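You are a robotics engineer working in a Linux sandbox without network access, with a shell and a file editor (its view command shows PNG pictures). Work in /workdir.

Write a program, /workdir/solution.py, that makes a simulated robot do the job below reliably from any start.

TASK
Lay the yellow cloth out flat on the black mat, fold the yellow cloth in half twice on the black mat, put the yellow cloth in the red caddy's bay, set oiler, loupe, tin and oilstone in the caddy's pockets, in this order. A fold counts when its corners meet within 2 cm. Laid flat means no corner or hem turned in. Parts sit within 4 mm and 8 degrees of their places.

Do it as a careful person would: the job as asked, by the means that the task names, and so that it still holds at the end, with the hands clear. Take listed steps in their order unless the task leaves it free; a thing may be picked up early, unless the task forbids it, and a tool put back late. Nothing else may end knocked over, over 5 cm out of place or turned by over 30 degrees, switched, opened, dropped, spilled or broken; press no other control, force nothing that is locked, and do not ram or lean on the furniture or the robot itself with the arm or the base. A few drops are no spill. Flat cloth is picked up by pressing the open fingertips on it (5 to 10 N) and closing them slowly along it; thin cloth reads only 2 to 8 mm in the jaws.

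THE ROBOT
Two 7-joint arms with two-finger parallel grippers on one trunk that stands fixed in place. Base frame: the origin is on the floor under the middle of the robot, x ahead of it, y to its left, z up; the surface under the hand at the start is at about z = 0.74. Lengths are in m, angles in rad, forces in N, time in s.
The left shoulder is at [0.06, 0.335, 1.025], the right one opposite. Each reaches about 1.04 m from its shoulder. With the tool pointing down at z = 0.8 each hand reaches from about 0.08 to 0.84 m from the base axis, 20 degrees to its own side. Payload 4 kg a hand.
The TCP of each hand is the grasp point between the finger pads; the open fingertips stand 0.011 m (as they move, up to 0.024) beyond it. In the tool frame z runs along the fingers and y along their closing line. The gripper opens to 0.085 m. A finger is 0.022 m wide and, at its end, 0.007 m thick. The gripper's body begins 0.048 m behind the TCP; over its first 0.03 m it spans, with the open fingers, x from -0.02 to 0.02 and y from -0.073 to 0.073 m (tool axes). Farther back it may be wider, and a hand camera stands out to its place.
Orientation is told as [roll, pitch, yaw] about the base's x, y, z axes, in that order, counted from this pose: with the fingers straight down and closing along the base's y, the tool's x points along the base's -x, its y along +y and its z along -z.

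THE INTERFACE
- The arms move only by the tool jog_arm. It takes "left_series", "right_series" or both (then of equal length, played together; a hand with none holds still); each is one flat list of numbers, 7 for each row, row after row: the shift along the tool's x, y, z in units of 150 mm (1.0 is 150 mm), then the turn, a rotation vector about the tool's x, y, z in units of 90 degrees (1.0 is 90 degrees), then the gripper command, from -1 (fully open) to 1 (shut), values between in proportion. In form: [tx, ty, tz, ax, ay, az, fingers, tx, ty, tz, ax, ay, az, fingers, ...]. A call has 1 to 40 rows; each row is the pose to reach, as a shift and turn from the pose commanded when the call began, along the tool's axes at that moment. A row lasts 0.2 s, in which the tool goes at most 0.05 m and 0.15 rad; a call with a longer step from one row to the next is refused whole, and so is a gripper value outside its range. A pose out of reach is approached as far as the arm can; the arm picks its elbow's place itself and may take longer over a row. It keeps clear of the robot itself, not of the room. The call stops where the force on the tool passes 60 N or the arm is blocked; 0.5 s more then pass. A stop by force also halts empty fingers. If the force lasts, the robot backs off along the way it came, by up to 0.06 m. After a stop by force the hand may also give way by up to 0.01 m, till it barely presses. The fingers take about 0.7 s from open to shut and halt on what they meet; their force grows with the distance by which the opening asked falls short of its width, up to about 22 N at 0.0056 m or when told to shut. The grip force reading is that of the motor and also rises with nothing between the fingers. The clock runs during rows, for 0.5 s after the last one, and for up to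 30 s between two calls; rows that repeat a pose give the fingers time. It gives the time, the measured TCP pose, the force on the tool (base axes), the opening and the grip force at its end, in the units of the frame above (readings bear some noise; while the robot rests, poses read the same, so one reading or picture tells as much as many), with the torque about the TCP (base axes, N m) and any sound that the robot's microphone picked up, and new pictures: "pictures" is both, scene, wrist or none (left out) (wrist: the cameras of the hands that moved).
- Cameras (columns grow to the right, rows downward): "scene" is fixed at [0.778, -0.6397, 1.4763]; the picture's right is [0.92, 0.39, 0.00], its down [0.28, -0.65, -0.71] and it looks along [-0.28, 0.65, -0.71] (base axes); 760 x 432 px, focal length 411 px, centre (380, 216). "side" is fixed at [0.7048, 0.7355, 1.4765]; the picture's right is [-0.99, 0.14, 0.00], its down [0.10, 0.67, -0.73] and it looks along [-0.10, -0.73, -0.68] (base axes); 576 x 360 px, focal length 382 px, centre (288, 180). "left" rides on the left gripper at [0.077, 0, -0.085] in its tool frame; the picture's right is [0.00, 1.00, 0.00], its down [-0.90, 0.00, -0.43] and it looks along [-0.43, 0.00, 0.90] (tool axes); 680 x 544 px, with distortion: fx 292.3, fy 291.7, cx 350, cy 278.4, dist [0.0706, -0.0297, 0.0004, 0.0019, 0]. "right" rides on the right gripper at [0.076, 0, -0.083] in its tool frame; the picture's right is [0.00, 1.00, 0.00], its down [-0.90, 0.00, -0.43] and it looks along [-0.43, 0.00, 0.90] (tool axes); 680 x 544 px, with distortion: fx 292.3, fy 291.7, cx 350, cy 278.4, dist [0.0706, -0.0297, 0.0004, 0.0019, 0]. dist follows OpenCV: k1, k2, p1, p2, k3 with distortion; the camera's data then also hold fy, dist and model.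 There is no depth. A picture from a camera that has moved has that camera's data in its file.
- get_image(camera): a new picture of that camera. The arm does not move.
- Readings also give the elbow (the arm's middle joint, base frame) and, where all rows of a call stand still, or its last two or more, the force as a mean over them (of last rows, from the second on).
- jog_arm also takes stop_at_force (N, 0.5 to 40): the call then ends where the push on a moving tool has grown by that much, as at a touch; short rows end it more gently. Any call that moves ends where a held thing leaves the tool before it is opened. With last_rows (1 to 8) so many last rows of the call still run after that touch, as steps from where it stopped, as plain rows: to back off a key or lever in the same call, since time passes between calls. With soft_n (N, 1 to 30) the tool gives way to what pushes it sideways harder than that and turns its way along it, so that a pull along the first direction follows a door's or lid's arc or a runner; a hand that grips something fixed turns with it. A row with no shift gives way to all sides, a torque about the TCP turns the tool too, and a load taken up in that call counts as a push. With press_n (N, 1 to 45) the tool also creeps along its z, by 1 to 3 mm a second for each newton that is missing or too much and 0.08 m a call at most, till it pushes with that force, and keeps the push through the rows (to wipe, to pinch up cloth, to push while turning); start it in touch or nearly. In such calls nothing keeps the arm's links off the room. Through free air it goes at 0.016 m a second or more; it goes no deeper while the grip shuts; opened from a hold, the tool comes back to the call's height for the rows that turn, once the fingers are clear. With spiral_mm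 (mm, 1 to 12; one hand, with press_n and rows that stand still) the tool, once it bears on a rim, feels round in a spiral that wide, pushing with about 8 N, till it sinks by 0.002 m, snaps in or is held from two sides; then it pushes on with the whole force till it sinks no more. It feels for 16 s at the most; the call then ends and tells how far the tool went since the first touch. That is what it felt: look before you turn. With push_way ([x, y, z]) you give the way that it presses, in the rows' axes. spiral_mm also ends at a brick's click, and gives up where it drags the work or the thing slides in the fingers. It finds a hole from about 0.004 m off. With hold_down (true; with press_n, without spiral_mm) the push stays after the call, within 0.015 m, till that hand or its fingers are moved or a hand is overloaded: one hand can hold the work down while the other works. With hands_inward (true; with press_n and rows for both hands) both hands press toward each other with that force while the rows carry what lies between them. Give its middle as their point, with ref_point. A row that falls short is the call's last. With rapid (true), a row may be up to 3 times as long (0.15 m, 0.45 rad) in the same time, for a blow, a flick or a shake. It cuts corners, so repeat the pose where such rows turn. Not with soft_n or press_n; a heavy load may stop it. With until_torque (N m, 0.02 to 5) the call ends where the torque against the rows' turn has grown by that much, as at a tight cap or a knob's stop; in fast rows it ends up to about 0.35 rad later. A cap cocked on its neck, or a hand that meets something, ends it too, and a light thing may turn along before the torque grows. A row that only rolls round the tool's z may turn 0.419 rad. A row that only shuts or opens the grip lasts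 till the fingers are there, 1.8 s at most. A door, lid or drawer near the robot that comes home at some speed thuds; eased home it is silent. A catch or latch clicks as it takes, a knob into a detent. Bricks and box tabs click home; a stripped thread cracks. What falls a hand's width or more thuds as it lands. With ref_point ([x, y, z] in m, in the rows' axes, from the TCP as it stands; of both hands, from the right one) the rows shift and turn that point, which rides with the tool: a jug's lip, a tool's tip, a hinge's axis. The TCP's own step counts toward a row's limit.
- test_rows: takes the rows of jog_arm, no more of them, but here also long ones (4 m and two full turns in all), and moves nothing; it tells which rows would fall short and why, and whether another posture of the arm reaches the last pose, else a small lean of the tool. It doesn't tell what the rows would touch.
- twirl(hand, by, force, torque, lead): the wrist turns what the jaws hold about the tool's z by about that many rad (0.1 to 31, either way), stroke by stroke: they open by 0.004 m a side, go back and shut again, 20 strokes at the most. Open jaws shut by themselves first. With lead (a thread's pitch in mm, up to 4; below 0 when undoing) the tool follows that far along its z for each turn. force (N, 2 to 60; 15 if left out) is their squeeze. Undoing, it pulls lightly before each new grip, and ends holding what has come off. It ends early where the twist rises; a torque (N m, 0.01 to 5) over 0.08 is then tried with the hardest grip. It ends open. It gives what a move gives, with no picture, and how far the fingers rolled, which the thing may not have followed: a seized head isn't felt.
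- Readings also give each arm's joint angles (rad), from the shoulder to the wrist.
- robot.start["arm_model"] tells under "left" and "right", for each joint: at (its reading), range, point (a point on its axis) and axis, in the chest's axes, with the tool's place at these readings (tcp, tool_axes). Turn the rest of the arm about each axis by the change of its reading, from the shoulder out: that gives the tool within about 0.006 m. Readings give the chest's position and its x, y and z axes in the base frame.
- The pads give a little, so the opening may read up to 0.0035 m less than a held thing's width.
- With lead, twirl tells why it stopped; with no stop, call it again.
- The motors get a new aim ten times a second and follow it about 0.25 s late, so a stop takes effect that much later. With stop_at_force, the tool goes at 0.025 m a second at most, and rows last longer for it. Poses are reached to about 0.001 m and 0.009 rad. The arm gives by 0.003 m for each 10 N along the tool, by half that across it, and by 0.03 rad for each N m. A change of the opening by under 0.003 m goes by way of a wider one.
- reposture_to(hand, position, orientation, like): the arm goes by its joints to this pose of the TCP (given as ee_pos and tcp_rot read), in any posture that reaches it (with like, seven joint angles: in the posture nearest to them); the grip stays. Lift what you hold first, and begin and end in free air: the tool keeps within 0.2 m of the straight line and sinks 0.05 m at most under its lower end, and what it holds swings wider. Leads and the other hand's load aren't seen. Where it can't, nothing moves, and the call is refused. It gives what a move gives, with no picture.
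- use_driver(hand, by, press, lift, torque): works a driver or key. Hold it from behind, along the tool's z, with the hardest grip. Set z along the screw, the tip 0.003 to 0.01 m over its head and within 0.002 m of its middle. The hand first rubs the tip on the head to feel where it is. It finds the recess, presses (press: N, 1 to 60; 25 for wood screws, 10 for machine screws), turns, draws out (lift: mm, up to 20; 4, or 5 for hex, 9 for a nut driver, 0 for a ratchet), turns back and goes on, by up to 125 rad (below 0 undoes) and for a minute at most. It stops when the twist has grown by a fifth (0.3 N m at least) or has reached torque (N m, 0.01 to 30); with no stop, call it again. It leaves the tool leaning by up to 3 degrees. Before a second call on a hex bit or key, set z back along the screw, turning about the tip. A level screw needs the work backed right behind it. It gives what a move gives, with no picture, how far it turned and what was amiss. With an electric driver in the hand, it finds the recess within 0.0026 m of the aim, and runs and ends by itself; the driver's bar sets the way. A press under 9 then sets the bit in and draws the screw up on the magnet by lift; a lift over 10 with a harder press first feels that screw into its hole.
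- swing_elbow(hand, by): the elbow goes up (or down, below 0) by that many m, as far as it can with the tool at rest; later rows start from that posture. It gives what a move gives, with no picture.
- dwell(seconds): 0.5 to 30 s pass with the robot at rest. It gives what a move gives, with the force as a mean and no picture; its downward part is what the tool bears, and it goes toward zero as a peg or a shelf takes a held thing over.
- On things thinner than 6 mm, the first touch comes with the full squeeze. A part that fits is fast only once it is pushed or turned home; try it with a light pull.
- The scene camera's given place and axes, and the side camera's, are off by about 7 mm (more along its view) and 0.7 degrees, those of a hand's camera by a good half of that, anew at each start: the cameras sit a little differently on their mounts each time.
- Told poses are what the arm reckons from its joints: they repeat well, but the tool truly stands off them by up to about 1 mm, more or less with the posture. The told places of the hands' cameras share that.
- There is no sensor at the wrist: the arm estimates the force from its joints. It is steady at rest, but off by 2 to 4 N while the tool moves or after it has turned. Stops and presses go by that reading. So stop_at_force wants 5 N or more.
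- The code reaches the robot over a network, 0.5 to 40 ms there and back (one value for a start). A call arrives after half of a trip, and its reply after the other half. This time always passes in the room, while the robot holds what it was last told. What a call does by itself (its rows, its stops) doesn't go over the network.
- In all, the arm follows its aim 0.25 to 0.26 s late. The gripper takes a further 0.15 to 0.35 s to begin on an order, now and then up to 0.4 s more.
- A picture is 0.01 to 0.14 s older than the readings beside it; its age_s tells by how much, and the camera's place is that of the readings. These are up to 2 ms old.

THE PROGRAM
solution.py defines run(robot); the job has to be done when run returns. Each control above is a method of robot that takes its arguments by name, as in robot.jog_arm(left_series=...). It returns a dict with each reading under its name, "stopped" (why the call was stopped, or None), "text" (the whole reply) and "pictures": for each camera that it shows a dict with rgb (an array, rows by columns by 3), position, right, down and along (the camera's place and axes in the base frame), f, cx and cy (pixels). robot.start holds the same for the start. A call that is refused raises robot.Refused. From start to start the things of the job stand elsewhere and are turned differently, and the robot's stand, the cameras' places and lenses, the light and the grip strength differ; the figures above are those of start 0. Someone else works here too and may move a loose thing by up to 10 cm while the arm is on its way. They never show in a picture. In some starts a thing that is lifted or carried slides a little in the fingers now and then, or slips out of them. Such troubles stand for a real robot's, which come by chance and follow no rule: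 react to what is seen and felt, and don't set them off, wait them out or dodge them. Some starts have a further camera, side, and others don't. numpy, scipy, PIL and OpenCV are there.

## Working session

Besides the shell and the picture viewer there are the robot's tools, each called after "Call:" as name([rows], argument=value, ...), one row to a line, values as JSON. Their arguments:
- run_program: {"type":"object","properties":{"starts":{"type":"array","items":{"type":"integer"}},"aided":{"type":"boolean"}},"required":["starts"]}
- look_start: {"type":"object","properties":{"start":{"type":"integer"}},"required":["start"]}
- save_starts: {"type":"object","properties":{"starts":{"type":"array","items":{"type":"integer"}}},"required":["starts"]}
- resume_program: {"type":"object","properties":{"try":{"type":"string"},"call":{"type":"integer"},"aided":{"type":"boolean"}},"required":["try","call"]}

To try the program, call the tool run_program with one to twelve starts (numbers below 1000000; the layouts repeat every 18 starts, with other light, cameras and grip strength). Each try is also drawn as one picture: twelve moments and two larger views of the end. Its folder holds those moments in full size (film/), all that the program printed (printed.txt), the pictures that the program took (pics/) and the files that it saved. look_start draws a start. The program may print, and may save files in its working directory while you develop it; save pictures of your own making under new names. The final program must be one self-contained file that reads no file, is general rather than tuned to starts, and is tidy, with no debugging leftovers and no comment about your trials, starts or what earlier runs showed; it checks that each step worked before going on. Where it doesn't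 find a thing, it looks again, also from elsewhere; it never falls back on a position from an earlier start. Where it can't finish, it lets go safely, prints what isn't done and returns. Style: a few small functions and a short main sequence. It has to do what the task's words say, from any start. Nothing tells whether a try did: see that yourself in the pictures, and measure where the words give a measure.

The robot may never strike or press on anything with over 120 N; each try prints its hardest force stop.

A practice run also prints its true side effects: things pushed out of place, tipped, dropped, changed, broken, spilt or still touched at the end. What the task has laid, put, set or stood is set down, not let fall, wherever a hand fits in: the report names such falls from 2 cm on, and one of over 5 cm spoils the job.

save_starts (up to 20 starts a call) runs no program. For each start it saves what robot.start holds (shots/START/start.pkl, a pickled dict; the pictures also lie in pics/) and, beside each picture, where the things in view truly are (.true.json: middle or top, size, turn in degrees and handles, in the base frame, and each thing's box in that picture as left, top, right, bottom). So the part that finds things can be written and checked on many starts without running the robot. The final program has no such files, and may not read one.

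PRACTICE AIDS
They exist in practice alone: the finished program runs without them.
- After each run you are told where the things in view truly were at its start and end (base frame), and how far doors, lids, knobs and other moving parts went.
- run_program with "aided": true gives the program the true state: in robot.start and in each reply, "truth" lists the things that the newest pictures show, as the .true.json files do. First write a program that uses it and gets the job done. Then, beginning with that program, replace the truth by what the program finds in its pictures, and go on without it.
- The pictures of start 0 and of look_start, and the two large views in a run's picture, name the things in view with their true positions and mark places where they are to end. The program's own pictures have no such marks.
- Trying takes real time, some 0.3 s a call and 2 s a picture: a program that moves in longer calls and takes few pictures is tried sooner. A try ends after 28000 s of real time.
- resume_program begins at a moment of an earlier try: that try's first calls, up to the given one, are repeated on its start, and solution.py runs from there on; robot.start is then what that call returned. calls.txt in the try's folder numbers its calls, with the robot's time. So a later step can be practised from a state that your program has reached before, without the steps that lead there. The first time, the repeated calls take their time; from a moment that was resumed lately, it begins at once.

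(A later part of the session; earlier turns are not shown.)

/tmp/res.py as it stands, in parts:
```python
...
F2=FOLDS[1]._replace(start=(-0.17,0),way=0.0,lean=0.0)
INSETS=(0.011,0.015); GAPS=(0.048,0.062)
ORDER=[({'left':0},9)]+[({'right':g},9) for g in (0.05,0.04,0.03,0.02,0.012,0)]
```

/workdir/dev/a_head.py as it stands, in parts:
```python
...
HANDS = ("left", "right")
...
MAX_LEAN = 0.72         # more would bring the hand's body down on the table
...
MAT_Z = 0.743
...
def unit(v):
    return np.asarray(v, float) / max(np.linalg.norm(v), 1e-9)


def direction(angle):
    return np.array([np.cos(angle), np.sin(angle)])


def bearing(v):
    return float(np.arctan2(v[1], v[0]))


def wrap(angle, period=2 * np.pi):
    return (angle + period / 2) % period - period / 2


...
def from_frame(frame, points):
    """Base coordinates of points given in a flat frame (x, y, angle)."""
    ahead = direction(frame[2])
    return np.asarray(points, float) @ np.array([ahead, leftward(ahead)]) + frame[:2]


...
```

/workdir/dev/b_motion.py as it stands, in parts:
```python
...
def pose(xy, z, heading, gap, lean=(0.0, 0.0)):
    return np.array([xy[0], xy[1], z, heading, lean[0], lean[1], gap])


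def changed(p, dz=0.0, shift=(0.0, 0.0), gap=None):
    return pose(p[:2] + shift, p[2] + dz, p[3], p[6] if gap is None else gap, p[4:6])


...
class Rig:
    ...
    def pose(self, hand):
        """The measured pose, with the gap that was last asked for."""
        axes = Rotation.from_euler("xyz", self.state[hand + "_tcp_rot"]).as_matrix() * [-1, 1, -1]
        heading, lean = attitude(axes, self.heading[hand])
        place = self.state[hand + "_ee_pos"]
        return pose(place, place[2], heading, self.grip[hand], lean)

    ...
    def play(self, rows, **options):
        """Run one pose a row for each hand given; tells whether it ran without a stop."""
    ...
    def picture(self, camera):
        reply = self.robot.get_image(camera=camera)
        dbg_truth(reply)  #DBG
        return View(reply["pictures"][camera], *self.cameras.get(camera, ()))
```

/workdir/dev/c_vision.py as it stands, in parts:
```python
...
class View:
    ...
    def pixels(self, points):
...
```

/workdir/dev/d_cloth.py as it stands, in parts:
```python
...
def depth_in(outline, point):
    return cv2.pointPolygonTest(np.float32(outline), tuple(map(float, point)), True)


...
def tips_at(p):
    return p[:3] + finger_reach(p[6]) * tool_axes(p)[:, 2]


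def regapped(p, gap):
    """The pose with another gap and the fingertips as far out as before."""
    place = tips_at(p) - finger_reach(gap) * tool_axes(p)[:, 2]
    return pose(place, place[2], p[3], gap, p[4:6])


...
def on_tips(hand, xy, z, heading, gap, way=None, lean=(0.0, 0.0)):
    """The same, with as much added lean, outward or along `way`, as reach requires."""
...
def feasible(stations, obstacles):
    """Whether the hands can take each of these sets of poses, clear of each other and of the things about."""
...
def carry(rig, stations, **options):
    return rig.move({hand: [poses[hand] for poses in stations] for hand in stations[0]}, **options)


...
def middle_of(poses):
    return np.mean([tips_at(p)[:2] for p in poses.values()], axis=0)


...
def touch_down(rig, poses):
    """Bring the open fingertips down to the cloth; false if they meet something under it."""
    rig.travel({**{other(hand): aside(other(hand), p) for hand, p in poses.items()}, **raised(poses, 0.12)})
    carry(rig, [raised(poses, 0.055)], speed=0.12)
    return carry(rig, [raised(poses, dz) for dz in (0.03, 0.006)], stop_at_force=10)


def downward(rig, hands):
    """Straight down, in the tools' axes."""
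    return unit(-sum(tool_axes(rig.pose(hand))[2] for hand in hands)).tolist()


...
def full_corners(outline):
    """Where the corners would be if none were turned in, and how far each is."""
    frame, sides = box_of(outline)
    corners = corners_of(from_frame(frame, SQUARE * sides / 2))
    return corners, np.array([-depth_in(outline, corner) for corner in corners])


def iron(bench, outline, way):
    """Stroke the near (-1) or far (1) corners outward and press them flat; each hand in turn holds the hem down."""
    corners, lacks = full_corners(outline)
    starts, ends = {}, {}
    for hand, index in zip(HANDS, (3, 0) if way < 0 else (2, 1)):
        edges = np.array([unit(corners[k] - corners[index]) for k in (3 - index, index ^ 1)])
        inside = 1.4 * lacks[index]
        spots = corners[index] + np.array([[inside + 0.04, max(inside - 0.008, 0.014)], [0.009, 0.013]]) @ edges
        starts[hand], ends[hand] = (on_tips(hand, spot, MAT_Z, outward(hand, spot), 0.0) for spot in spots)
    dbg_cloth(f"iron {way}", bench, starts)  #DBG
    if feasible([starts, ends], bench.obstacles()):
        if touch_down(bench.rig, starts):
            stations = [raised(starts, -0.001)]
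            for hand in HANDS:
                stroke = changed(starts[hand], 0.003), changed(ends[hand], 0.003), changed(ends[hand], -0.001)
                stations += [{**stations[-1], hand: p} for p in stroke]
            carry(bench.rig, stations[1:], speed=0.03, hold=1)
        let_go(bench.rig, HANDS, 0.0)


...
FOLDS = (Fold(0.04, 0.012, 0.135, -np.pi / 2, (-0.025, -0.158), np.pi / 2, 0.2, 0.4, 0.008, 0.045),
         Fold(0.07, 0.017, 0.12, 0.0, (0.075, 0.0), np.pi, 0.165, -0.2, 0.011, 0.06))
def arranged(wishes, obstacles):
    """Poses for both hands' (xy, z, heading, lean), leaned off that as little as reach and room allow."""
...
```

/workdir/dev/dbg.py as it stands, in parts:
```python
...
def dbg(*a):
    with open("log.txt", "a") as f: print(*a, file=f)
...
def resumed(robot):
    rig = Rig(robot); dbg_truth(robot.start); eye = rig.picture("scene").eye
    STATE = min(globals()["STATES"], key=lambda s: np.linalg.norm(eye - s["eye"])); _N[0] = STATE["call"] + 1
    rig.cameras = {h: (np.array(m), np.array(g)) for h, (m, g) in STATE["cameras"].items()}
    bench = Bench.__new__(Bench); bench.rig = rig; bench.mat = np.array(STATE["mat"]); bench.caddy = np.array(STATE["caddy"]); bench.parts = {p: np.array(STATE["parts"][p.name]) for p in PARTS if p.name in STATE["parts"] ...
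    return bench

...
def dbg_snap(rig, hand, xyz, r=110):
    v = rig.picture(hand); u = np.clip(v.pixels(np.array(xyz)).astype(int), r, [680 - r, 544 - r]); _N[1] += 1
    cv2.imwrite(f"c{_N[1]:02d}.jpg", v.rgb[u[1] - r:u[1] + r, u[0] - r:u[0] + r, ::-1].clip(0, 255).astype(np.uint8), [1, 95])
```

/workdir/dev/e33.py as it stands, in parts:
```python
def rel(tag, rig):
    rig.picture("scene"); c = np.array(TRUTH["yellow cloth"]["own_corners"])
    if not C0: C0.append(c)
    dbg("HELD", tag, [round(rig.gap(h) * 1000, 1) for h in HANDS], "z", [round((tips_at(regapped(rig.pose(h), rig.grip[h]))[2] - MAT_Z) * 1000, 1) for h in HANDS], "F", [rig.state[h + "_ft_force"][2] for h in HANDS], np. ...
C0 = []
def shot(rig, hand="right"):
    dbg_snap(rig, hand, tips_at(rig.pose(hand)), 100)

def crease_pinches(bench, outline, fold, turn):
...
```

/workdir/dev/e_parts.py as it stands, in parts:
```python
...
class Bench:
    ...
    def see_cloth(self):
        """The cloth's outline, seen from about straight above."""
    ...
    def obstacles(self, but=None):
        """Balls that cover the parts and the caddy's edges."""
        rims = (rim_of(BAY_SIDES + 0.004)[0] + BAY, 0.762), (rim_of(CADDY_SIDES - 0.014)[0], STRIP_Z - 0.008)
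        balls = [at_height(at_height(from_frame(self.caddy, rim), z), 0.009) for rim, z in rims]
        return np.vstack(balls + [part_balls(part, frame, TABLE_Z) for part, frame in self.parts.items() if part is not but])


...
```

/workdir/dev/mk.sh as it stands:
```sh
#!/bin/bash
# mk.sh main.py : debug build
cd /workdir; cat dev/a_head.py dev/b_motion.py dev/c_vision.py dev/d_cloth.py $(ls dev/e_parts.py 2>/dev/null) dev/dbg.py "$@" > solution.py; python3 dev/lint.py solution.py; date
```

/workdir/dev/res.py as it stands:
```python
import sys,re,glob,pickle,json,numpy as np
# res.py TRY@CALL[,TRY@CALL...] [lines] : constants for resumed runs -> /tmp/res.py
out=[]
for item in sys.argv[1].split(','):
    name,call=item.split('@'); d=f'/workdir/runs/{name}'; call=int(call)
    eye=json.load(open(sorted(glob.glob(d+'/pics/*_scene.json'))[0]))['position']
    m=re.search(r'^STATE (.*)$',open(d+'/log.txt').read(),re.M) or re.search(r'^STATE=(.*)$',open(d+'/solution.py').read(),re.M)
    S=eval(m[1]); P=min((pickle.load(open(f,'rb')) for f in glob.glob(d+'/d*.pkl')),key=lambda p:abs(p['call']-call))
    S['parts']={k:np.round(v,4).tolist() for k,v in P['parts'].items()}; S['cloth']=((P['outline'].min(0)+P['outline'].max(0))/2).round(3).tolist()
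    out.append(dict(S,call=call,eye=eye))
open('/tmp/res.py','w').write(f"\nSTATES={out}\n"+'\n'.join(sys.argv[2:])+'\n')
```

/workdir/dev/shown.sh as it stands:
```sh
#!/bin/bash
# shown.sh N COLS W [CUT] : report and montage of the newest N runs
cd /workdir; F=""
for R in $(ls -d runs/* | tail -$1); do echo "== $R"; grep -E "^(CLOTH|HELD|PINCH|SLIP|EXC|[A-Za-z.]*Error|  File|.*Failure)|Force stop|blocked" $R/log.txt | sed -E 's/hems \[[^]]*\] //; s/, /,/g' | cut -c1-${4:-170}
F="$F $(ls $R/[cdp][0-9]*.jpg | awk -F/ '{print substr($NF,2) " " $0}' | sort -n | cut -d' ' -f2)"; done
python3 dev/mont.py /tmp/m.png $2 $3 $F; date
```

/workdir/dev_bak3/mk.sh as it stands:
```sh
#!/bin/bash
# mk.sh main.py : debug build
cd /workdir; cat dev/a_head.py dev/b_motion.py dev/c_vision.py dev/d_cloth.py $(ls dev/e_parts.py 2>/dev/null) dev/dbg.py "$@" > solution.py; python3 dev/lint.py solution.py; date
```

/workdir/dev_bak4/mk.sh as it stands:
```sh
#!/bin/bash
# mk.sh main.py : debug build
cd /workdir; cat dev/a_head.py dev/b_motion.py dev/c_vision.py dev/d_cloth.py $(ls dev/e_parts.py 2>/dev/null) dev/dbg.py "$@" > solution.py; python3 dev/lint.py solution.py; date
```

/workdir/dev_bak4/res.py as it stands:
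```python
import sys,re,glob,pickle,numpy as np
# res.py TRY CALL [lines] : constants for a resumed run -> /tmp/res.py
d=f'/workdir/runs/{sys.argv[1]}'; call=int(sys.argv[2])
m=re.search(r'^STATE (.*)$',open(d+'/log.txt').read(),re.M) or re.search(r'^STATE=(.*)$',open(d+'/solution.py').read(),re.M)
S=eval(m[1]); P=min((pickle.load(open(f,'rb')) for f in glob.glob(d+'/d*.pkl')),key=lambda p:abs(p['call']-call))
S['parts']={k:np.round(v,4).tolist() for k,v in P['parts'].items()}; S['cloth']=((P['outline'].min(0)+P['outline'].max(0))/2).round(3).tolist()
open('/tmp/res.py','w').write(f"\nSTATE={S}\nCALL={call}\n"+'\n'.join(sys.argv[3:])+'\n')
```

View /tmp/m.png

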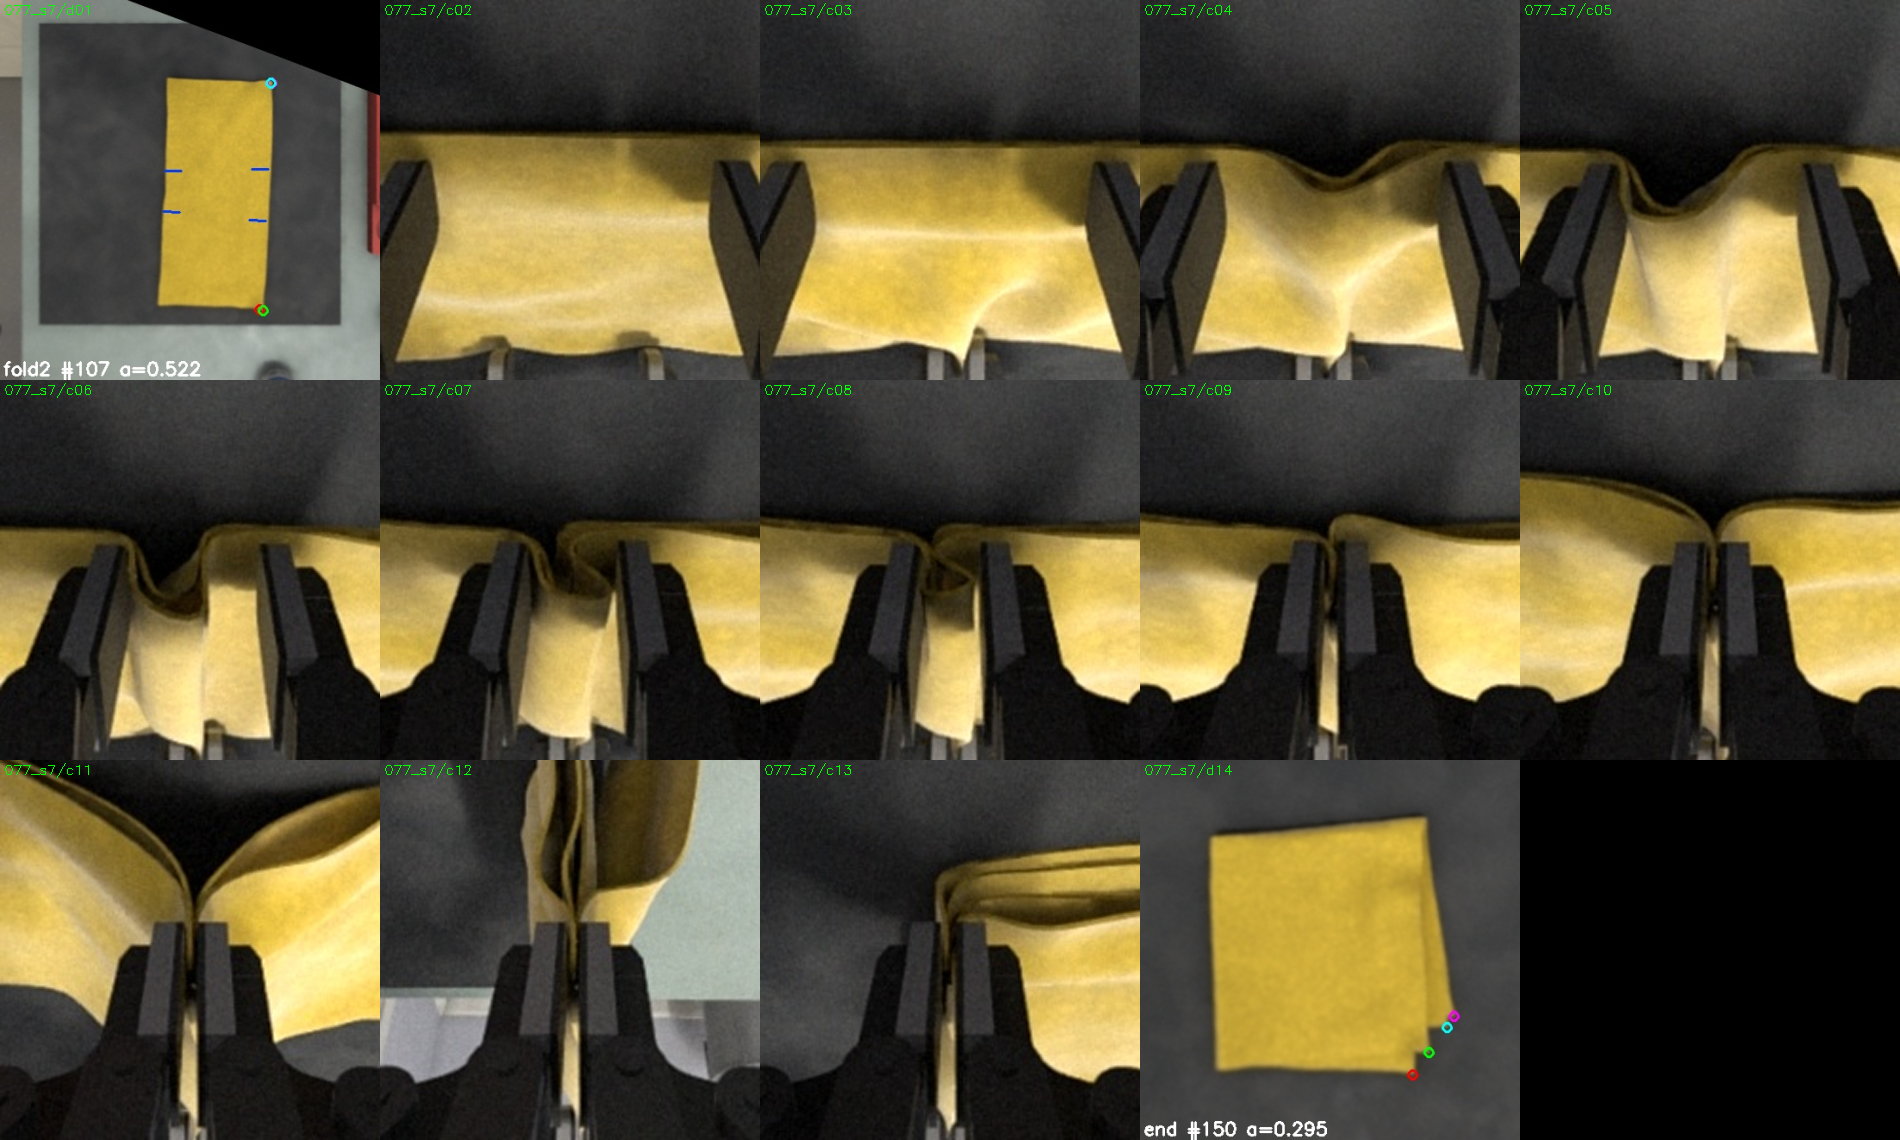

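```bash
cd /workdir; python3 - <<'EOF'
import re
s=open('dev/e33.py').read()
s=s.replace('''    dbg_snap(rig, hand, tips_at(rig.pose(hand)), 100)
''','''    v = rig.picture(hand); u = v.pixels(tips_at(rig.pose(hand))).astype(int); _N[1] += 1
    cv2.imwrite(f"c{_N[1]:02d}.jpg", v.rgb[u[1] - 70:u[1] + 50, u[0] - 80:u[0] + 80, ::-1][::-1, ::-1].clip(0, 255).astype(np.uint8), [1, 95])
''')
s=s.replace("[round((tips_at(regapped(rig.pose(h), rig.grip[h]))[2] - MAT_Z) * 1000, 1) for h in HANDS]","[round(float(tips_at(regapped(rig.pose(h), rig.grip[h]))[2] - MAT_Z) * 1000, 1) for h in HANDS]")
open('dev/e33.py','w').write(s)
EOF
cat dev/mont.py
python3 dev/res.py 064_start7@104,064_start1@103,057_start15@111 "F2=FOLDS[1]._replace(start=(-0.17,0),way=0.0,lean=0.0)" "INSETS=(0.011,0.013); GAPS=(0.042,0.042)" "ORDER=[({'left':0},9)]+[({'right':g},9) for g in (0.03,0.02,0.013,0.008,0)]"; dev/mk.sh /tmp/res.py dev/e33.py
```

```text
import sys,cv2,numpy as np,glob
# mont.py out cols width files...
out,cols,w=sys.argv[1],int(sys.argv[2]),int(sys.argv[3])
ims=[]
for f in sys.argv[4:]:
    im=cv2.imread(f)
    if im is None: continue
    s=w/im.shape[1]
    im=cv2.resize(im,(w,int(im.shape[0]*s)),interpolation=cv2.INTER_AREA if s<1 else cv2.INTER_CUBIC)
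    lab=f.replace('runs/','').replace('/pics','').replace('.png','').replace('.jpg','').replace('start','s')
    cv2.putText(im,lab,(4,14),0,0.45,(0,255,0),1)
    ims.append(im)
H=max(i.shape[0] for i in ims)
ims=[np.pad(i,((0,H-i.shape[0]),(0,0),(0,0))) for i in ims]
while len(ims)%cols: ims.append(ims[0]*0)
cv2.imwrite(out,np.vstack([np.hstack(ims[i:i+cols]) for i in range(0,len(ims),cols)]))
unused: ['put_cloth_away', 'set_part', 'dbg_snap', 'STATES']
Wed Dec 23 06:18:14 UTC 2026
```

Call:
resume_program(try="064_start7", call=104, aided=true)

```text
start 7: the program ran to its end; ended at 297 s after 44 calls; force stops 0; side effects: none; picture: runs/078_start7/film.png
truly, at the start (base frame, m): yellow cloth middle [0.344, -0.173, 0.757], its own corners [[0.271, -0.233, 0.741], [0.3, -0.135, 0.741], [0.358, -0.042, 0.741], [0.314, -0.217, 0.742]], 26% lying open; black mat top [0.67, 0.145, 0.743], turned -90.0 degrees; red caddy's bay top [0.732, -0.21, 0.744], turned -90.0 degrees; black loupe middle [0.477, -0.125, 0.76], turned -107.0 degrees; small oiler middle [0.412, -0.244, 0.799], turned 134.0 degrees; marking blue tin middle [0.389, 0.031, 0.756], turned 131.0 degrees; orange oilstone middle [0.525, -0.311, 0.752], turned 108.0 degrees; blue lead middle [0.562, -0.475, 0.746]; red caddy middle [0.7, -0.21, 0.755], turned -90.0 degrees; blue plug middle [0.682, -0.433, 0.751], turned -90.0 degrees; blue plug middle [0.682, -0.517, 0.751], turned -90.0 degrees; yellow plug middle [0.682, -0.583, 0.751], turned -90.0 degrees; yellow lead middle [0.562, -0.625, 0.746]; yellow plug middle [0.682, -0.667, 0.751], turned -90.0 degrees
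truly, at the end (base frame, m): yellow cloth middle [0.609, 0.113, 0.747], its own corners [[0.532, 0.048, 0.746], [0.535, 0.048, 0.754], [0.547, 0.049, 0.744], [0.537, 0.053, 0.745]], 27% lying open; black mat top [0.67, 0.145, 0.743], turned -90.0 degrees; red caddy's bay top [0.732, -0.21, 0.744], turned -90.0 degrees; black loupe middle [0.477, -0.125, 0.76], turned -107.0 degrees; small oiler middle [0.412, -0.244, 0.799], turned 134.0 degrees; marking blue tin middle [0.389, 0.031, 0.756], turned 131.0 degrees; orange oilstone middle [0.525, -0.311, 0.752], turned 108.0 degrees; red caddy middle [0.7, -0.21, 0.755], turned -90.0 degrees; blue lead middle [0.562, -0.475, 0.746]; blue plug middle [0.682, -0.433, 0.751], turned -90.0 degrees; blue plug middle [0.682, -0.517, 0.751], turned -90.0 degrees
```

Call:
resume_program(try="064_start1", call=103, aided=true)

```text
start 1: the program ran to its end; ended at 291 s after 42 calls; force stops 0; side effects: none; picture: runs/079_start1/film.png
truly, at the start (base frame, m): yellow cloth middle [0.387, -0.197, 0.756], its own corners [[0.313, -0.264, 0.741], [0.369, -0.156, 0.741], [0.421, -0.118, 0.762], [0.328, -0.276, 0.744]], 25% lying open; black mat top [0.67, 0.095, 0.743], turned -90.0 degrees; red caddy's bay top [0.732, -0.26, 0.744], turned -90.0 degrees; black loupe middle [0.413, -0.075, 0.76], turned -11.0 degrees; small oiler middle [0.525, -0.432, 0.799], turned 89.0 degrees; marking blue tin middle [0.468, -0.208, 0.756], turned -169.0 degrees; orange oilstone middle [0.483, -0.337, 0.752], turned 46.0 degrees; red caddy middle [0.7, -0.26, 0.755], turned -90.0 degrees; blue plug middle [0.682, -0.483, 0.751], turned -90.0 degrees; blue lead middle [0.562, -0.525, 0.746]; blue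 plug middle [0.682, -0.567, 0.751], turned -90.0 degrees; yellow plug middle [0.682, -0.633, 0.751], turned -90.0 degrees; yellow lead middle [0.562, -0.675, 0.746]
truly, at the end (base frame, m): yellow cloth middle [0.603, 0.075, 0.749], its own corners [[0.556, 0.041, 0.744], [0.552, 0.053, 0.744], [0.542, -0.007, 0.749], [0.549, -0.001, 0.744]], 29% lying open; black mat top [0.67, 0.095, 0.743], turned -90.0 degrees; red caddy's bay top [0.732, -0.26, 0.744], turned -90.0 degrees; black loupe middle [0.413, -0.075, 0.76], turned -11.0 degrees; small oiler middle [0.525, -0.432, 0.799], turned 89.0 degrees; marking blue tin middle [0.468, -0.208, 0.756], turned -169.0 degrees; orange oilstone middle [0.483, -0.337, 0.752], turned 46.0 degrees; red caddy middle [0.7, -0.26, 0.755], turned -90.0 degrees; blue lead middle [0.562, -0.525, 0.746]; blue plug middle [0.682, -0.483, 0.751], turned -90.0 degrees; blue plug middle [0.682, -0.567, 0.751], turned -90.0 degrees
```

```bash
cd /workdir; dev/shown.sh 2 7 280 200
```

```text
== runs/078_start7
HELD splay 0.38 [[0.65,0.18,0.77,-1.61,-0.02,-0.38,0.04],[0.64,0.04,0.77,-1.61,0.02,0.38,0.04]]
CLOTH fold2 [[0.494,0.053,0.748],[0.495,0.049,0.753],[0.792,0.037,0.746],[0.792,0.038,0.744]] 0.51 0.754 spread 0.298 #107
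HELD down [42.4,42.0] z [9.6,9.8] F [0.0,1.6] [[0,0,0],[0,0,0],[0,0,0],[0,0,0]]
HELD {'left': 0} [3.2,42.4] z [3.8,4.4] F [10.7,9.2] [[4,9,-1],[6,12,0],[2,16,2],[1,13,0]]
HELD {'right': 0.03} [3.2,30.0] z [3.6,4.2] F [11.1,9.9] [[10,3,-1],[12,6,1],[-2,13,1],[-2,11,0]]
HELD {'right': 0.02} [3.2,20.0] z [3.8,4.4] F [11.4,10.0] [[11,1,0],[14,4,1],[-11,7,1],[-10,5,0]]
HELD {'right': 0.013} [3.2,12.3] z [3.8,4.4] F [11.3,11.3] [[15,-3,0],[17,1,2],[-16,2,1],[-15,2,0]]
HELD {'right': 0.008} [3.2,6.4] z [3.8,4.1] F [10.8,11.0] [[17,-6,0],[20,-2,2],[-21,-1,0],[-17,0,0]]
HELD {'right': 0} [3.2,4.8] z [3.8,4.3] F [10.2,10.5] [[20,-8,-1],[23,-5,1],[-19,1,2],[-17,0,0]]
HELD lift [2.9,3.6] z [20.8,18.0] F [1.5,0.3] [[19,-8,0],[21,-4,1],[-20,0,2],[-18,-1,0]]
HELD lift [2.9,3.6] z [54.2,54.0] F [1.0,-1.2] [[32,-5,0],[35,-2,0],[-36,-1,2],[-34,-2,0]]
HELD up [[500,172,138],[502,57,140]] [[493,43,3],[466,44,16],[505,48,7],[499,49,2]]
HELD laid [[667,173,16],[665,58,15]] [[532,48,3],[536,47,11],[547,49,1],[537,53,2]]
CLOTH end [[0.532,0.048,0.746],[0.535,0.048,0.754],[0.547,0.049,0.744],[0.537,0.053,0.745]] 0.27 0.76 spread 0.015 #148
== runs/079_start1
HELD splay 0.34 [[0.65,0.13,0.77,-1.62,-0.02,-0.34,0.04],[0.64,-0.01,0.77,-1.62,0.02,0.34,0.04]]
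CLOTH fold2 [[0.781,-0.017,0.744],[0.502,-0.002,0.744],[0.499,-0.006,0.744],[0.774,-0.018,0.751]] 0.51 0.756 spread 0.282 #106
HELD down [42.1,42.1] z [9.9,8.8] F [-0.4,-0.4] [[0,0,0],[0,0,0],[0,0,0],[0,0,0]]
HELD {'left': 0} [3.9,42.9] z [3.6,4.2] F [8.3,9.0] [[1,9,0],[2,6,0],[2,10,1],[1,10,0]]
HELD {'right': 0.03} [3.9,30.0] z [3.1,3.2] F [11.2,9.2] [[-4,7,0],[4,6,0],[5,9,1],[-4,8,0]]
HELD {'right': 0.02} [3.9,18.7] z [3.0,3.3] F [11.1,9.9] [[-9,4,0],[8,2,0],[10,4,1],[-10,5,0]]
HELD {'right': 0.013} [3.9,12.1] z [3.1,3.1] F [10.7,10.0] [[-10,2,0],[9,2,0],[14,0,0],[-12,3,0]]
HELD {'right': 0.008} [3.9,8.6] z [3.1,2.9] F [10.7,10.0] [[-12,1,0],[9,2,0],[15,-1,0],[-14,1,0]]
HELD {'right': 0} [3.9,3.9] z [3.1,2.9] F [11.5,10.3] [[-12,1,0],[9,2,0],[14,0,0],[-18,-1,-1]]
HELD lift [3.9,2.7] z [15.0,16.0] F [-1.7,-1.3] [[-14,5,0],[6,2,0],[13,-2,0],[-20,3,0]]
HELD lift [3.5,2.7] z [53.7,53.3] F [-2.5,-0.8] [[-27,6,0],[23,1,0],[34,-5,0],[-33,4,-1]]
HELD up [[501,131,139],[501,2,139]] [[558,41,1],[554,51,1],[491,-2,15],[524,1,17]]
HELD laid [[665,130,15],[665,2,15]] [[556,41,1],[552,53,1],[542,-6,7],[549,0,1]]
CLOTH end [[0.556,0.041,0.744],[0.552,0.053,0.744],[0.542,-0.007,0.749],[0.549,-0.001,0.744]] 0.29 0.768 spread 0.061 #145
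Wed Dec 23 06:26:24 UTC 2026
```

View /tmp/m.png

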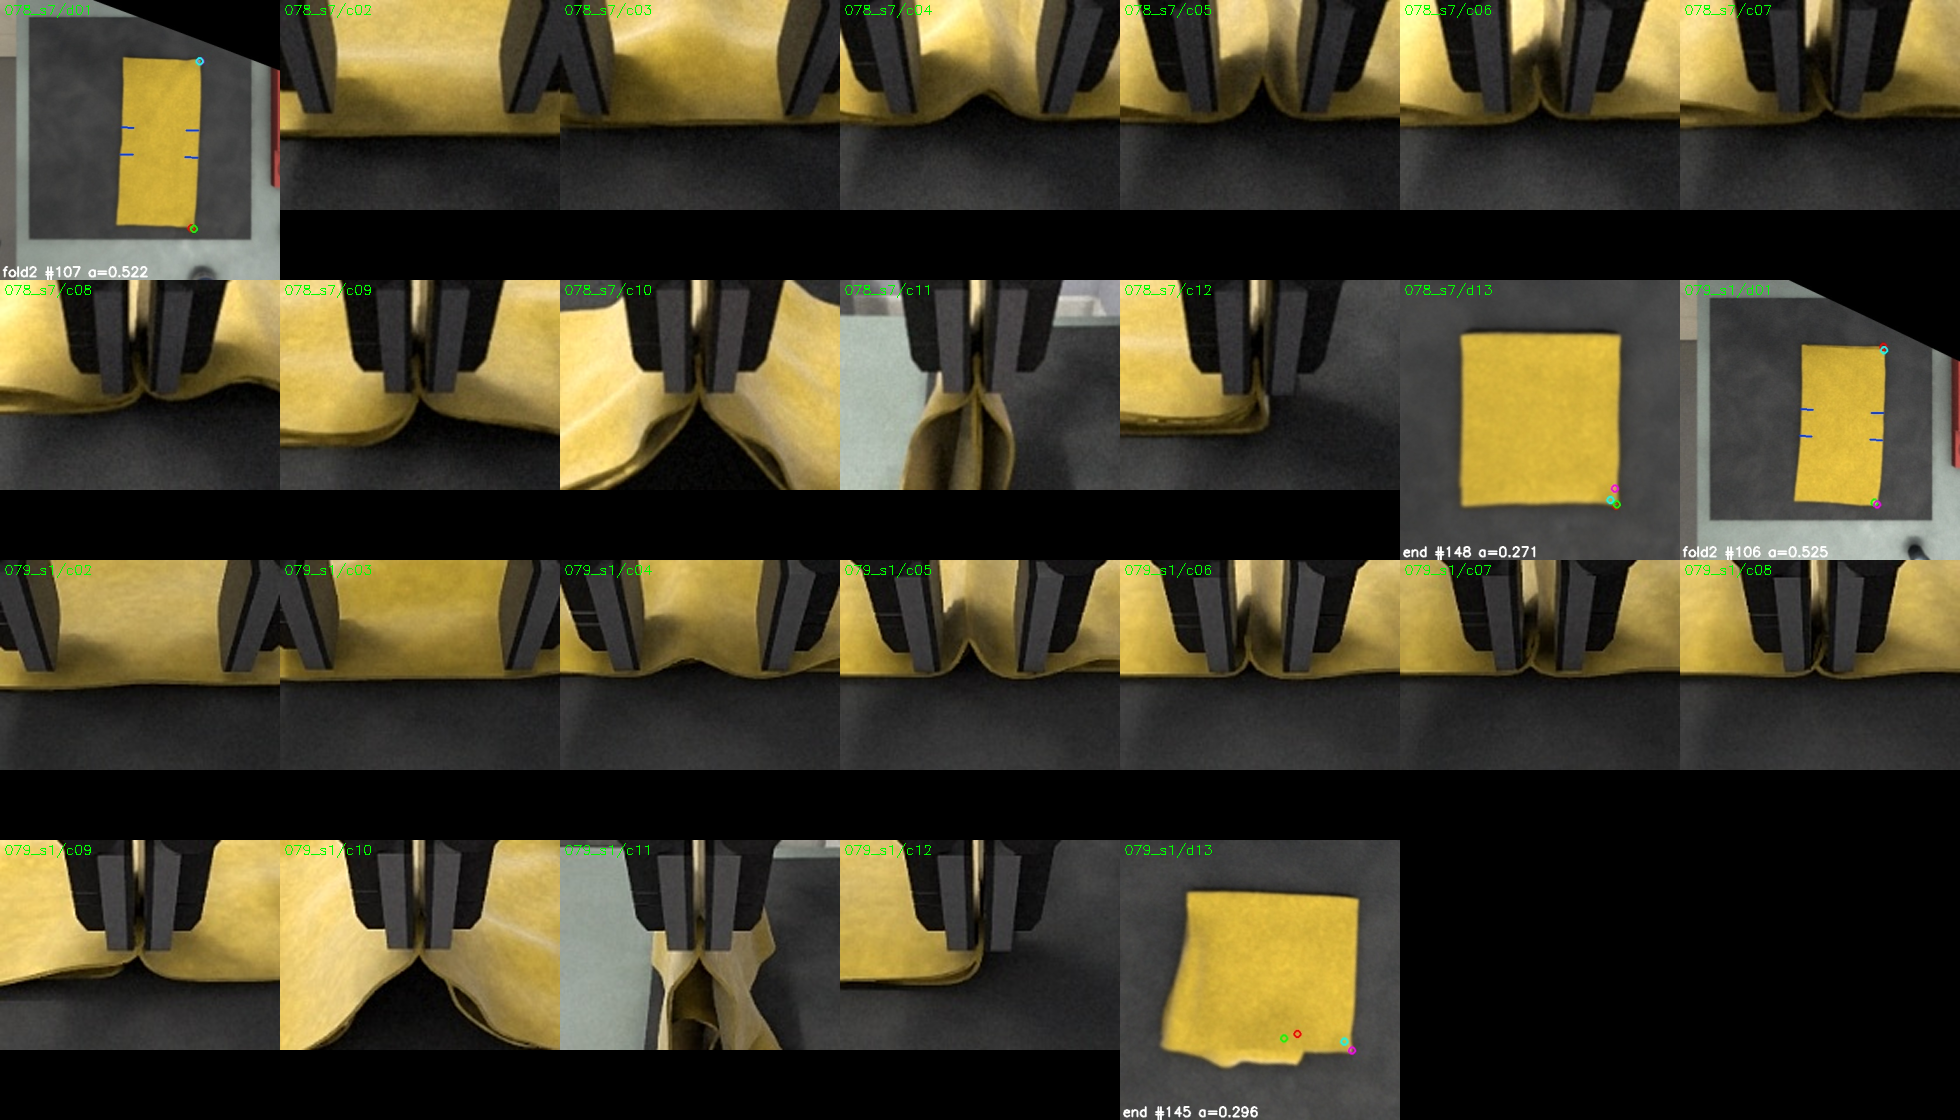

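```bash
cd /workdir; cat > dev/e34.py <<'EOF'

C0 = []
def rel(tag, rig):
    shot(rig); c = np.array(TRUTH["yellow cloth"]["own_corners"])
    dbg("HELD", tag, [round(rig.gap(h) * 1000, 1) for h in HANDS], np.round((c - C0[0])[:, 0] * 1000).astype(int).tolist())

def shot(rig, hand="right"):
    v = rig.picture(hand); u = v.pixels(tips_at(rig.pose(hand))).astype(int); _N[1] += 1
    cv2.imwrite(f"c{_N[1]:02d}.jpg", v.rgb[u[1] - 70:u[1] + 50, u[0] - 80:u[0] + 80, ::-1][::-1, ::-1].clip(0, 255).astype(np.uint8), [1, 95])

def crease_pinches(bench, outline, fold, turn):
    corners = full_corners(outline)[0]
    middles = corners[2:].mean(0), corners[:2].mean(0)
    inwards = np.outer([1, -1], unit(middles[1] - middles[0]))
    spots = [middle + (inset - depth_in(outline, middle)) * inward for middle, inward, inset in zip(middles, inwards, INSETS)]
    for splay in np.arange(0, 2 * MAX_LEAN, 0.02):
        splays = min(SHARE * splay, 0.66), splay - min(SHARE * splay, 0.66)
        poses = {hand: on_tips(hand, spot, MAT_Z, bearing(inwards[0]), gap, inward, s * inward)
                 for hand, spot, inward, gap, s in zip(HANDS, spots, inwards, GAPS, splays)}
        if feasible([poses], bench.obstacles()):
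            dbg("HELD splay", np.round(splays, 2))
            return poses, splays
    return None, None

def halving_stations(bench, poses, splays, fold, turn):
    def station(xy, share, height, lean):
        offsets = {hand: from_frame([0, 0, share * turn], tips_at(p)[:2] - middle) for hand, p in poses.items()}
        return arranged({hand: (xy + offset, MAT_Z + height, poses[hand][3] + share * turn, lean * way - splay * unit(offset))
                         for (hand, offset), splay in zip(offsets.items(), splays)}, bench.obstacles())

    mat, middle = bench.mat, middle_of(poses)
    turn = wrap(mat[2] + np.pi / 2 + turn - bearing(tips_at(poses["left"]) - tips_at(poses["right"])))
    start, way = from_frame(mat, np.add(fold.start, [0, np.clip(0.02 - mat[1], -0.03, 0.11)])), direction(mat[2] + fold.way)
    top = fold.hang + 0.015
    up = [station(middle, 0, height, 0) for height in (0.08, top)]
    up += [station(middle + share * (start - middle), share, top, 0.75 * share * fold.lean) for share in (0.5, 1)]
    slant = (0, fold.hang, 0.75), (0.55, 0.71 * fold.hang, 1), (1, fold.low, 1)
    return up, [station(start + part * fold.run * way, 1, height, share * fold.lean) for part, height, share in slant]

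def shut_along(rig, poses, ends, press):
    rows, count = {}, int(max(abs(rig.gap(hand) - end) for hand, end in ends.items()) / 0.0035) + 2
    for hand, p in poses.items():
        p = changed(p, rig.pose(hand)[2] - regapped(p, rig.gap(hand))[2])
        gaps = np.linspace(rig.gap(hand), ends[hand], count) if hand in ends else np.full(count, rig.grip[hand])
        rows[hand] = [regapped(p, gap) for gap in np.pad(gaps, (2, 2), "edge")]
    return rig.play(rows, press_n=press, push_way=downward(rig, poses))

@guarded
def run(robot):
    bench = resumed(robot); rig = bench.rig
    outline = bench.see_cloth(); C0.append(np.array(TRUTH["yellow cloth"]["own_corners"]))
    poses, splay = crease_pinches(bench, outline, F2, 0)
    touch_down(rig, poses)
    for k, (ends, press) in enumerate(ORDER):
        if press >= 1:
            any(shut_along(rig, poses, ends, press) for _ in range(12))
        else:
            carry(rig, [{h: changed(regapped(poses[h], gap), press) for h, gap in ends.items()}], speed=0.02, hold=2)
        if k >= len(ORDER) - 2: rel("shut", rig)
    carry(rig, [{h: changed(regapped(p, 0), 0.022) for h, p in poses.items()}], speed=0.04); rel("lift", rig)
    up, down = halving_stations(bench, rig.poses(), splay, F2, 0)
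    carry(rig, up, speed=0.1, hold=2); shot(rig)
    carry(rig, down, speed=0.1); shot(rig); c = np.array(TRUTH["yellow cloth"]["own_corners"])
    dbg("HELD laid", np.round((c - c.mean(0))[:, :2] * 1000).astype(int).tolist(), "SPREAD", np.linalg.norm((c[:, None] - c)[..., :2], axis=2).max().round(3))
EOF
cat > dev/t34.sh <<'EOF'
#!/bin/bash
cd /workdir; python3 dev/res.py 064_start7@104,064_start1@103,057_start15@111 "F2=FOLDS[1]._replace(start=(-0.17,0),way=0.0,lean=0.0,hang=0.13)" "$@"; dev/mk.sh /tmp/res.py dev/e34.py >/dev/null
EOF
chmod +x dev/t34.sh; dev/t34.sh "SHARE=0.9; INSETS=(0.011,0.012); GAPS=(0.04,0.038)" "ORDER=[({'left':0},9),({'right':0},9)]"
```

```text
(no output)
```

Call:
resume_program(try="064_start1", call=103, aided=true)

```text
start 1: the program ran to its end; ended at 270 s after 16 calls; force stops 0; side effects: wiper is still touched; picture: runs/080_start1/film.png
truly, at the start (base frame, m): yellow cloth middle [0.387, -0.197, 0.756], its own corners [[0.313, -0.264, 0.741], [0.369, -0.156, 0.741], [0.421, -0.118, 0.762], [0.328, -0.276, 0.744]], 25% lying open; black mat top [0.67, 0.095, 0.743], turned -90.0 degrees; red caddy's bay top [0.732, -0.26, 0.744], turned -90.0 degrees; black loupe middle [0.413, -0.075, 0.76], turned -11.0 degrees; small oiler middle [0.525, -0.432, 0.799], turned 89.0 degrees; marking blue tin middle [0.468, -0.208, 0.756], turned -169.0 degrees; orange oilstone middle [0.483, -0.337, 0.752], turned 46.0 degrees; red caddy middle [0.7, -0.26, 0.755], turned -90.0 degrees; blue plug middle [0.682, -0.483, 0.751], turned -90.0 degrees; blue lead middle [0.562, -0.525, 0.746]; blue plug middle [0.682, -0.567, 0.751], turned -90.0 degrees; yellow plug middle [0.682, -0.633, 0.751], turned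 -90.0 degrees; yellow lead middle [0.562, -0.675, 0.746]
truly, at the end (base frame, m): yellow cloth middle [0.605, 0.022, 0.754], its own corners [[0.731, -0.057, 0.744], [0.506, -0.003, 0.744], [0.553, -0.03, 0.759], [0.55, 0.004, 0.761]], 30% lying open; black mat top [0.67, 0.095, 0.743], turned -90.0 degrees; red caddy's bay top [0.732, -0.26, 0.744], turned -90.0 degrees; black loupe middle [0.413, -0.075, 0.76], turned -11.0 degrees; small oiler middle [0.525, -0.432, 0.799], turned 89.0 degrees; marking blue tin middle [0.468, -0.208, 0.756], turned -169.0 degrees; orange oilstone middle [0.483, -0.337, 0.752], turned 46.0 degrees; red caddy middle [0.7, -0.26, 0.755], turned -90.0 degrees
```

```bash
cd /workdir; dev/t34.sh "SHARE=0.5; INSETS=(0.011,0.013); GAPS=(0.04,0.04)" "ORDER=[({'left':0},9),({'right':0.016},9),({'right':0.016},0.009),({'right':0},0.009)]"
```

```text
(no output)
```

Call:
resume_program(try="064_start1", call=103, aided=true)

```text
start 1: the program ran to its end; ended at 272 s after 18 calls; force stops 0; side effects: wiper is still touched; picture: runs/081_start1/film.png
truly, at the start (base frame, m): yellow cloth middle [0.387, -0.197, 0.756], its own corners [[0.313, -0.264, 0.741], [0.369, -0.156, 0.741], [0.421, -0.118, 0.762], [0.328, -0.276, 0.744]], 25% lying open; black mat top [0.67, 0.095, 0.743], turned -90.0 degrees; red caddy's bay top [0.732, -0.26, 0.744], turned -90.0 degrees; black loupe middle [0.413, -0.075, 0.76], turned -11.0 degrees; small oiler middle [0.525, -0.432, 0.799], turned 89.0 degrees; marking blue tin middle [0.468, -0.208, 0.756], turned -169.0 degrees; orange oilstone middle [0.483, -0.337, 0.752], turned 46.0 degrees; red caddy middle [0.7, -0.26, 0.755], turned -90.0 degrees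; blue plug middle [0.682, -0.483, 0.751], turned -90.0 degrees; blue lead middle [0.562, -0.525, 0.746]; blue plug middle [0.682, -0.567, 0.751], turned -90.0 degrees; yellow plug middle [0.682, -0.633, 0.751], turned -90.0 degrees; yellow lead middle [0.562, -0.675, 0.746]
truly, at the end (base frame, m): yellow cloth middle [0.604, 0.078, 0.749], its own corners [[0.514, 0.045, 0.747], [0.513, 0.051, 0.744], [0.541, -0.001, 0.747], [0.55, 0.001, 0.744]], 28% lying open; black mat top [0.67, 0.095, 0.743], turned -90.0 degrees; red caddy's bay top [0.732, -0.26, 0.744], turned -90.0 degrees; black loupe middle [0.413, -0.075, 0.76], turned -11.0 degrees; small oiler middle [0.525, -0.432, 0.799], turned 89.0 degrees; marking blue tin middle [0.468, -0.208, 0.756], turned -169.0 degrees; orange oilstone middle [0.483, -0.337, 0.752], turned 46.0 degrees; red caddy middle [0.7, -0.26, 0.755], turned -90.0 degrees
```

```bash
cd /workdir; dev/shown.sh 2 5 300 200
```

```text
== runs/080_start1
HELD splay [0.58 0.06]
HELD shut [0.0,38.2] [0,1,1,0]
HELD shut [0.0,2.3] [-6,5,17,-17]
HELD lift [0.0,2.3] [-6,5,16,-17]
HELD laid [[146,-36],[-79,18],[-32,-8],[-35,26]] SPREAD 0.231
== runs/081_start1
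HELD splay [0.34 0.34]
HELD shut [4.3,14.8] [-11,8,11,-13]
HELD shut [4.3,2.3] [-10,8,14,-15]
HELD lift [2.7,2.3] [-12,9,18,-18]
HELD laid [[-15,21],[-17,27],[11,-25],[20,-23]] SPREAD 0.062
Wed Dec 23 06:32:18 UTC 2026
```

View /tmp/m.png

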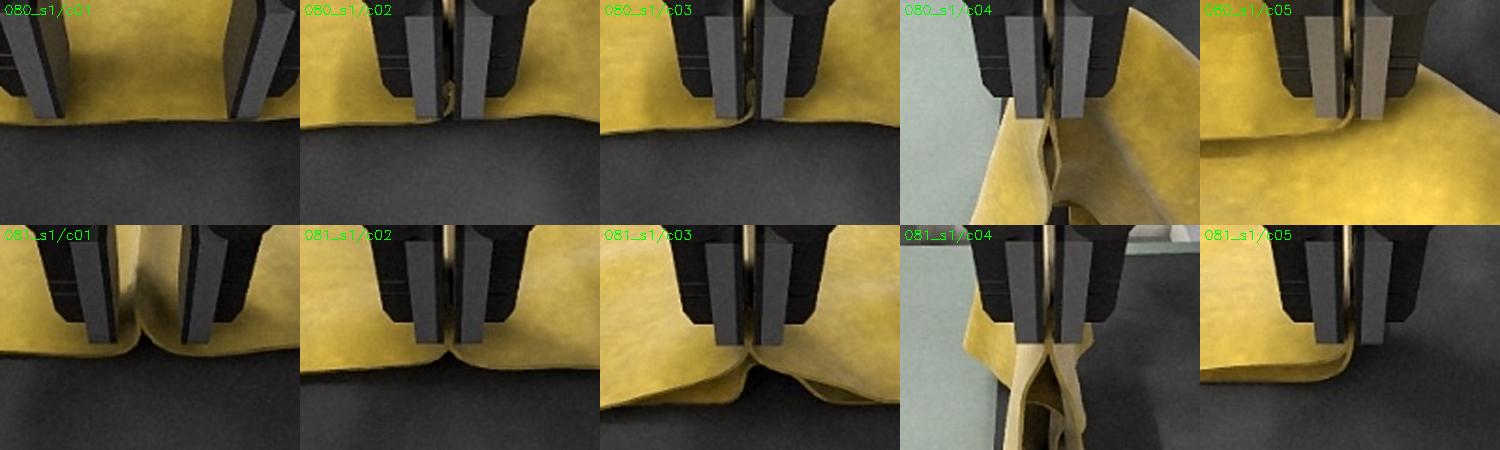

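```bash
cd /workdir; python3 - <<'EOF'
s=open('dev/e34.py').read()
s=s.replace("MAT_Z + height, poses[hand][3]","MAT_Z + height + tips_at(poses[hand])[2] - min(tips_at(p)[2] for p in poses.values()), poses[hand][3]")
s=s.replace("""        if k >= len(ORDER) - 2: rel("shut", rig)
    carry(rig, [{h: changed(regapped(p, 0), 0.022) for h, p in poses.items()}], speed=0.04); rel("lift", rig)
""","""        if k >= 1: rel("step", rig)
""").replace("speed=0.02, hold=2","speed=0.03, hold=1")
open('dev/e34.py','w').write(s)
EOF
sed -i 's/hang=0.13/hang=0.115/' dev/t34.sh
dev/t34.sh "SHARE=0.5; INSETS=(0.013,0.012); GAPS=(0.04,0.04)" "ORDER=[({'left':0},9),({'right':0},9),({'left':0,'right':0},0.035),({'right':0.022},0.034),({'right':0.022},0.018),({'right':0},0.018)]"
```

```text
(no output)
```

Call:
resume_program(try="064_start1", call=103, aided=true)

```text
start 1: the program ran to its end; ended at 273 s after 21 calls; force stops 0; side effects: wiper is still touched; picture: runs/082_start1/film.png
truly, at the start (base frame, m): yellow cloth middle [0.387, -0.197, 0.756], its own corners [[0.313, -0.264, 0.741], [0.369, -0.156, 0.741], [0.421, -0.118, 0.762], [0.328, -0.276, 0.744]], 25% lying open; black mat top [0.67, 0.095, 0.743], turned -90.0 degrees; red caddy's bay top [0.732, -0.26, 0.744], turned -90.0 degrees; black loupe middle [0.413, -0.075, 0.76], turned -11.0 degrees; small oiler middle [0.525, -0.432, 0.799], turned 89.0 degrees; marking blue tin middle [0.468, -0.208, 0.756], turned -169.0 degrees; orange oilstone middle [0.483, -0.337, 0.752], turned 46.0 degrees; red caddy middle [0.7, -0.26, 0.755], turned -90.0 degrees; blue plug middle [0.682, -0.483, 0.751], turned -90.0 degrees; blue lead middle [0.562, -0.525, 0.746]; blue plug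 middle [0.682, -0.567, 0.751], turned -90.0 degrees; yellow plug middle [0.682, -0.633, 0.751], turned -90.0 degrees; yellow lead middle [0.562, -0.675, 0.746]
truly, at the end (base frame, m): yellow cloth middle [0.603, 0.085, 0.752], its own corners [[0.554, 0.055, 0.744], [0.549, 0.067, 0.744], [0.542, -0.002, 0.747], [0.544, 0.016, 0.744]], 28% lying open; black mat top [0.67, 0.095, 0.743], turned -90.0 degrees; red caddy's bay top [0.732, -0.26, 0.744], turned -90.0 degrees; black loupe middle [0.413, -0.075, 0.76], turned -11.0 degrees; small oiler middle [0.525, -0.432, 0.799], turned 89.0 degrees; marking blue tin middle [0.468, -0.208, 0.756], turned -169.0 degrees; orange oilstone middle [0.483, -0.337, 0.752], turned 46.0 degrees; red caddy middle [0.7, -0.26, 0.755], turned -90.0 degrees
```

```bash
cd /workdir; dev/shown.sh 1 4 300 200
```

```text
== runs/082_start1
HELD splay [0.34 0.34]
HELD step [2.7,4.3] [-2,7,17,-14]
HELD step [2.7,2.3] [-14,9,17,-26]
HELD step [2.7,21.8] [-14,10,19,-26]
HELD step [2.7,21.8] [-14,10,20,-26]
HELD step [2.7,2.0] [-14,10,20,-26]
HELD laid [[7,21],[2,33],[-5,-36],[-3,-18]] SPREAD 0.069
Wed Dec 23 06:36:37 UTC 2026
```

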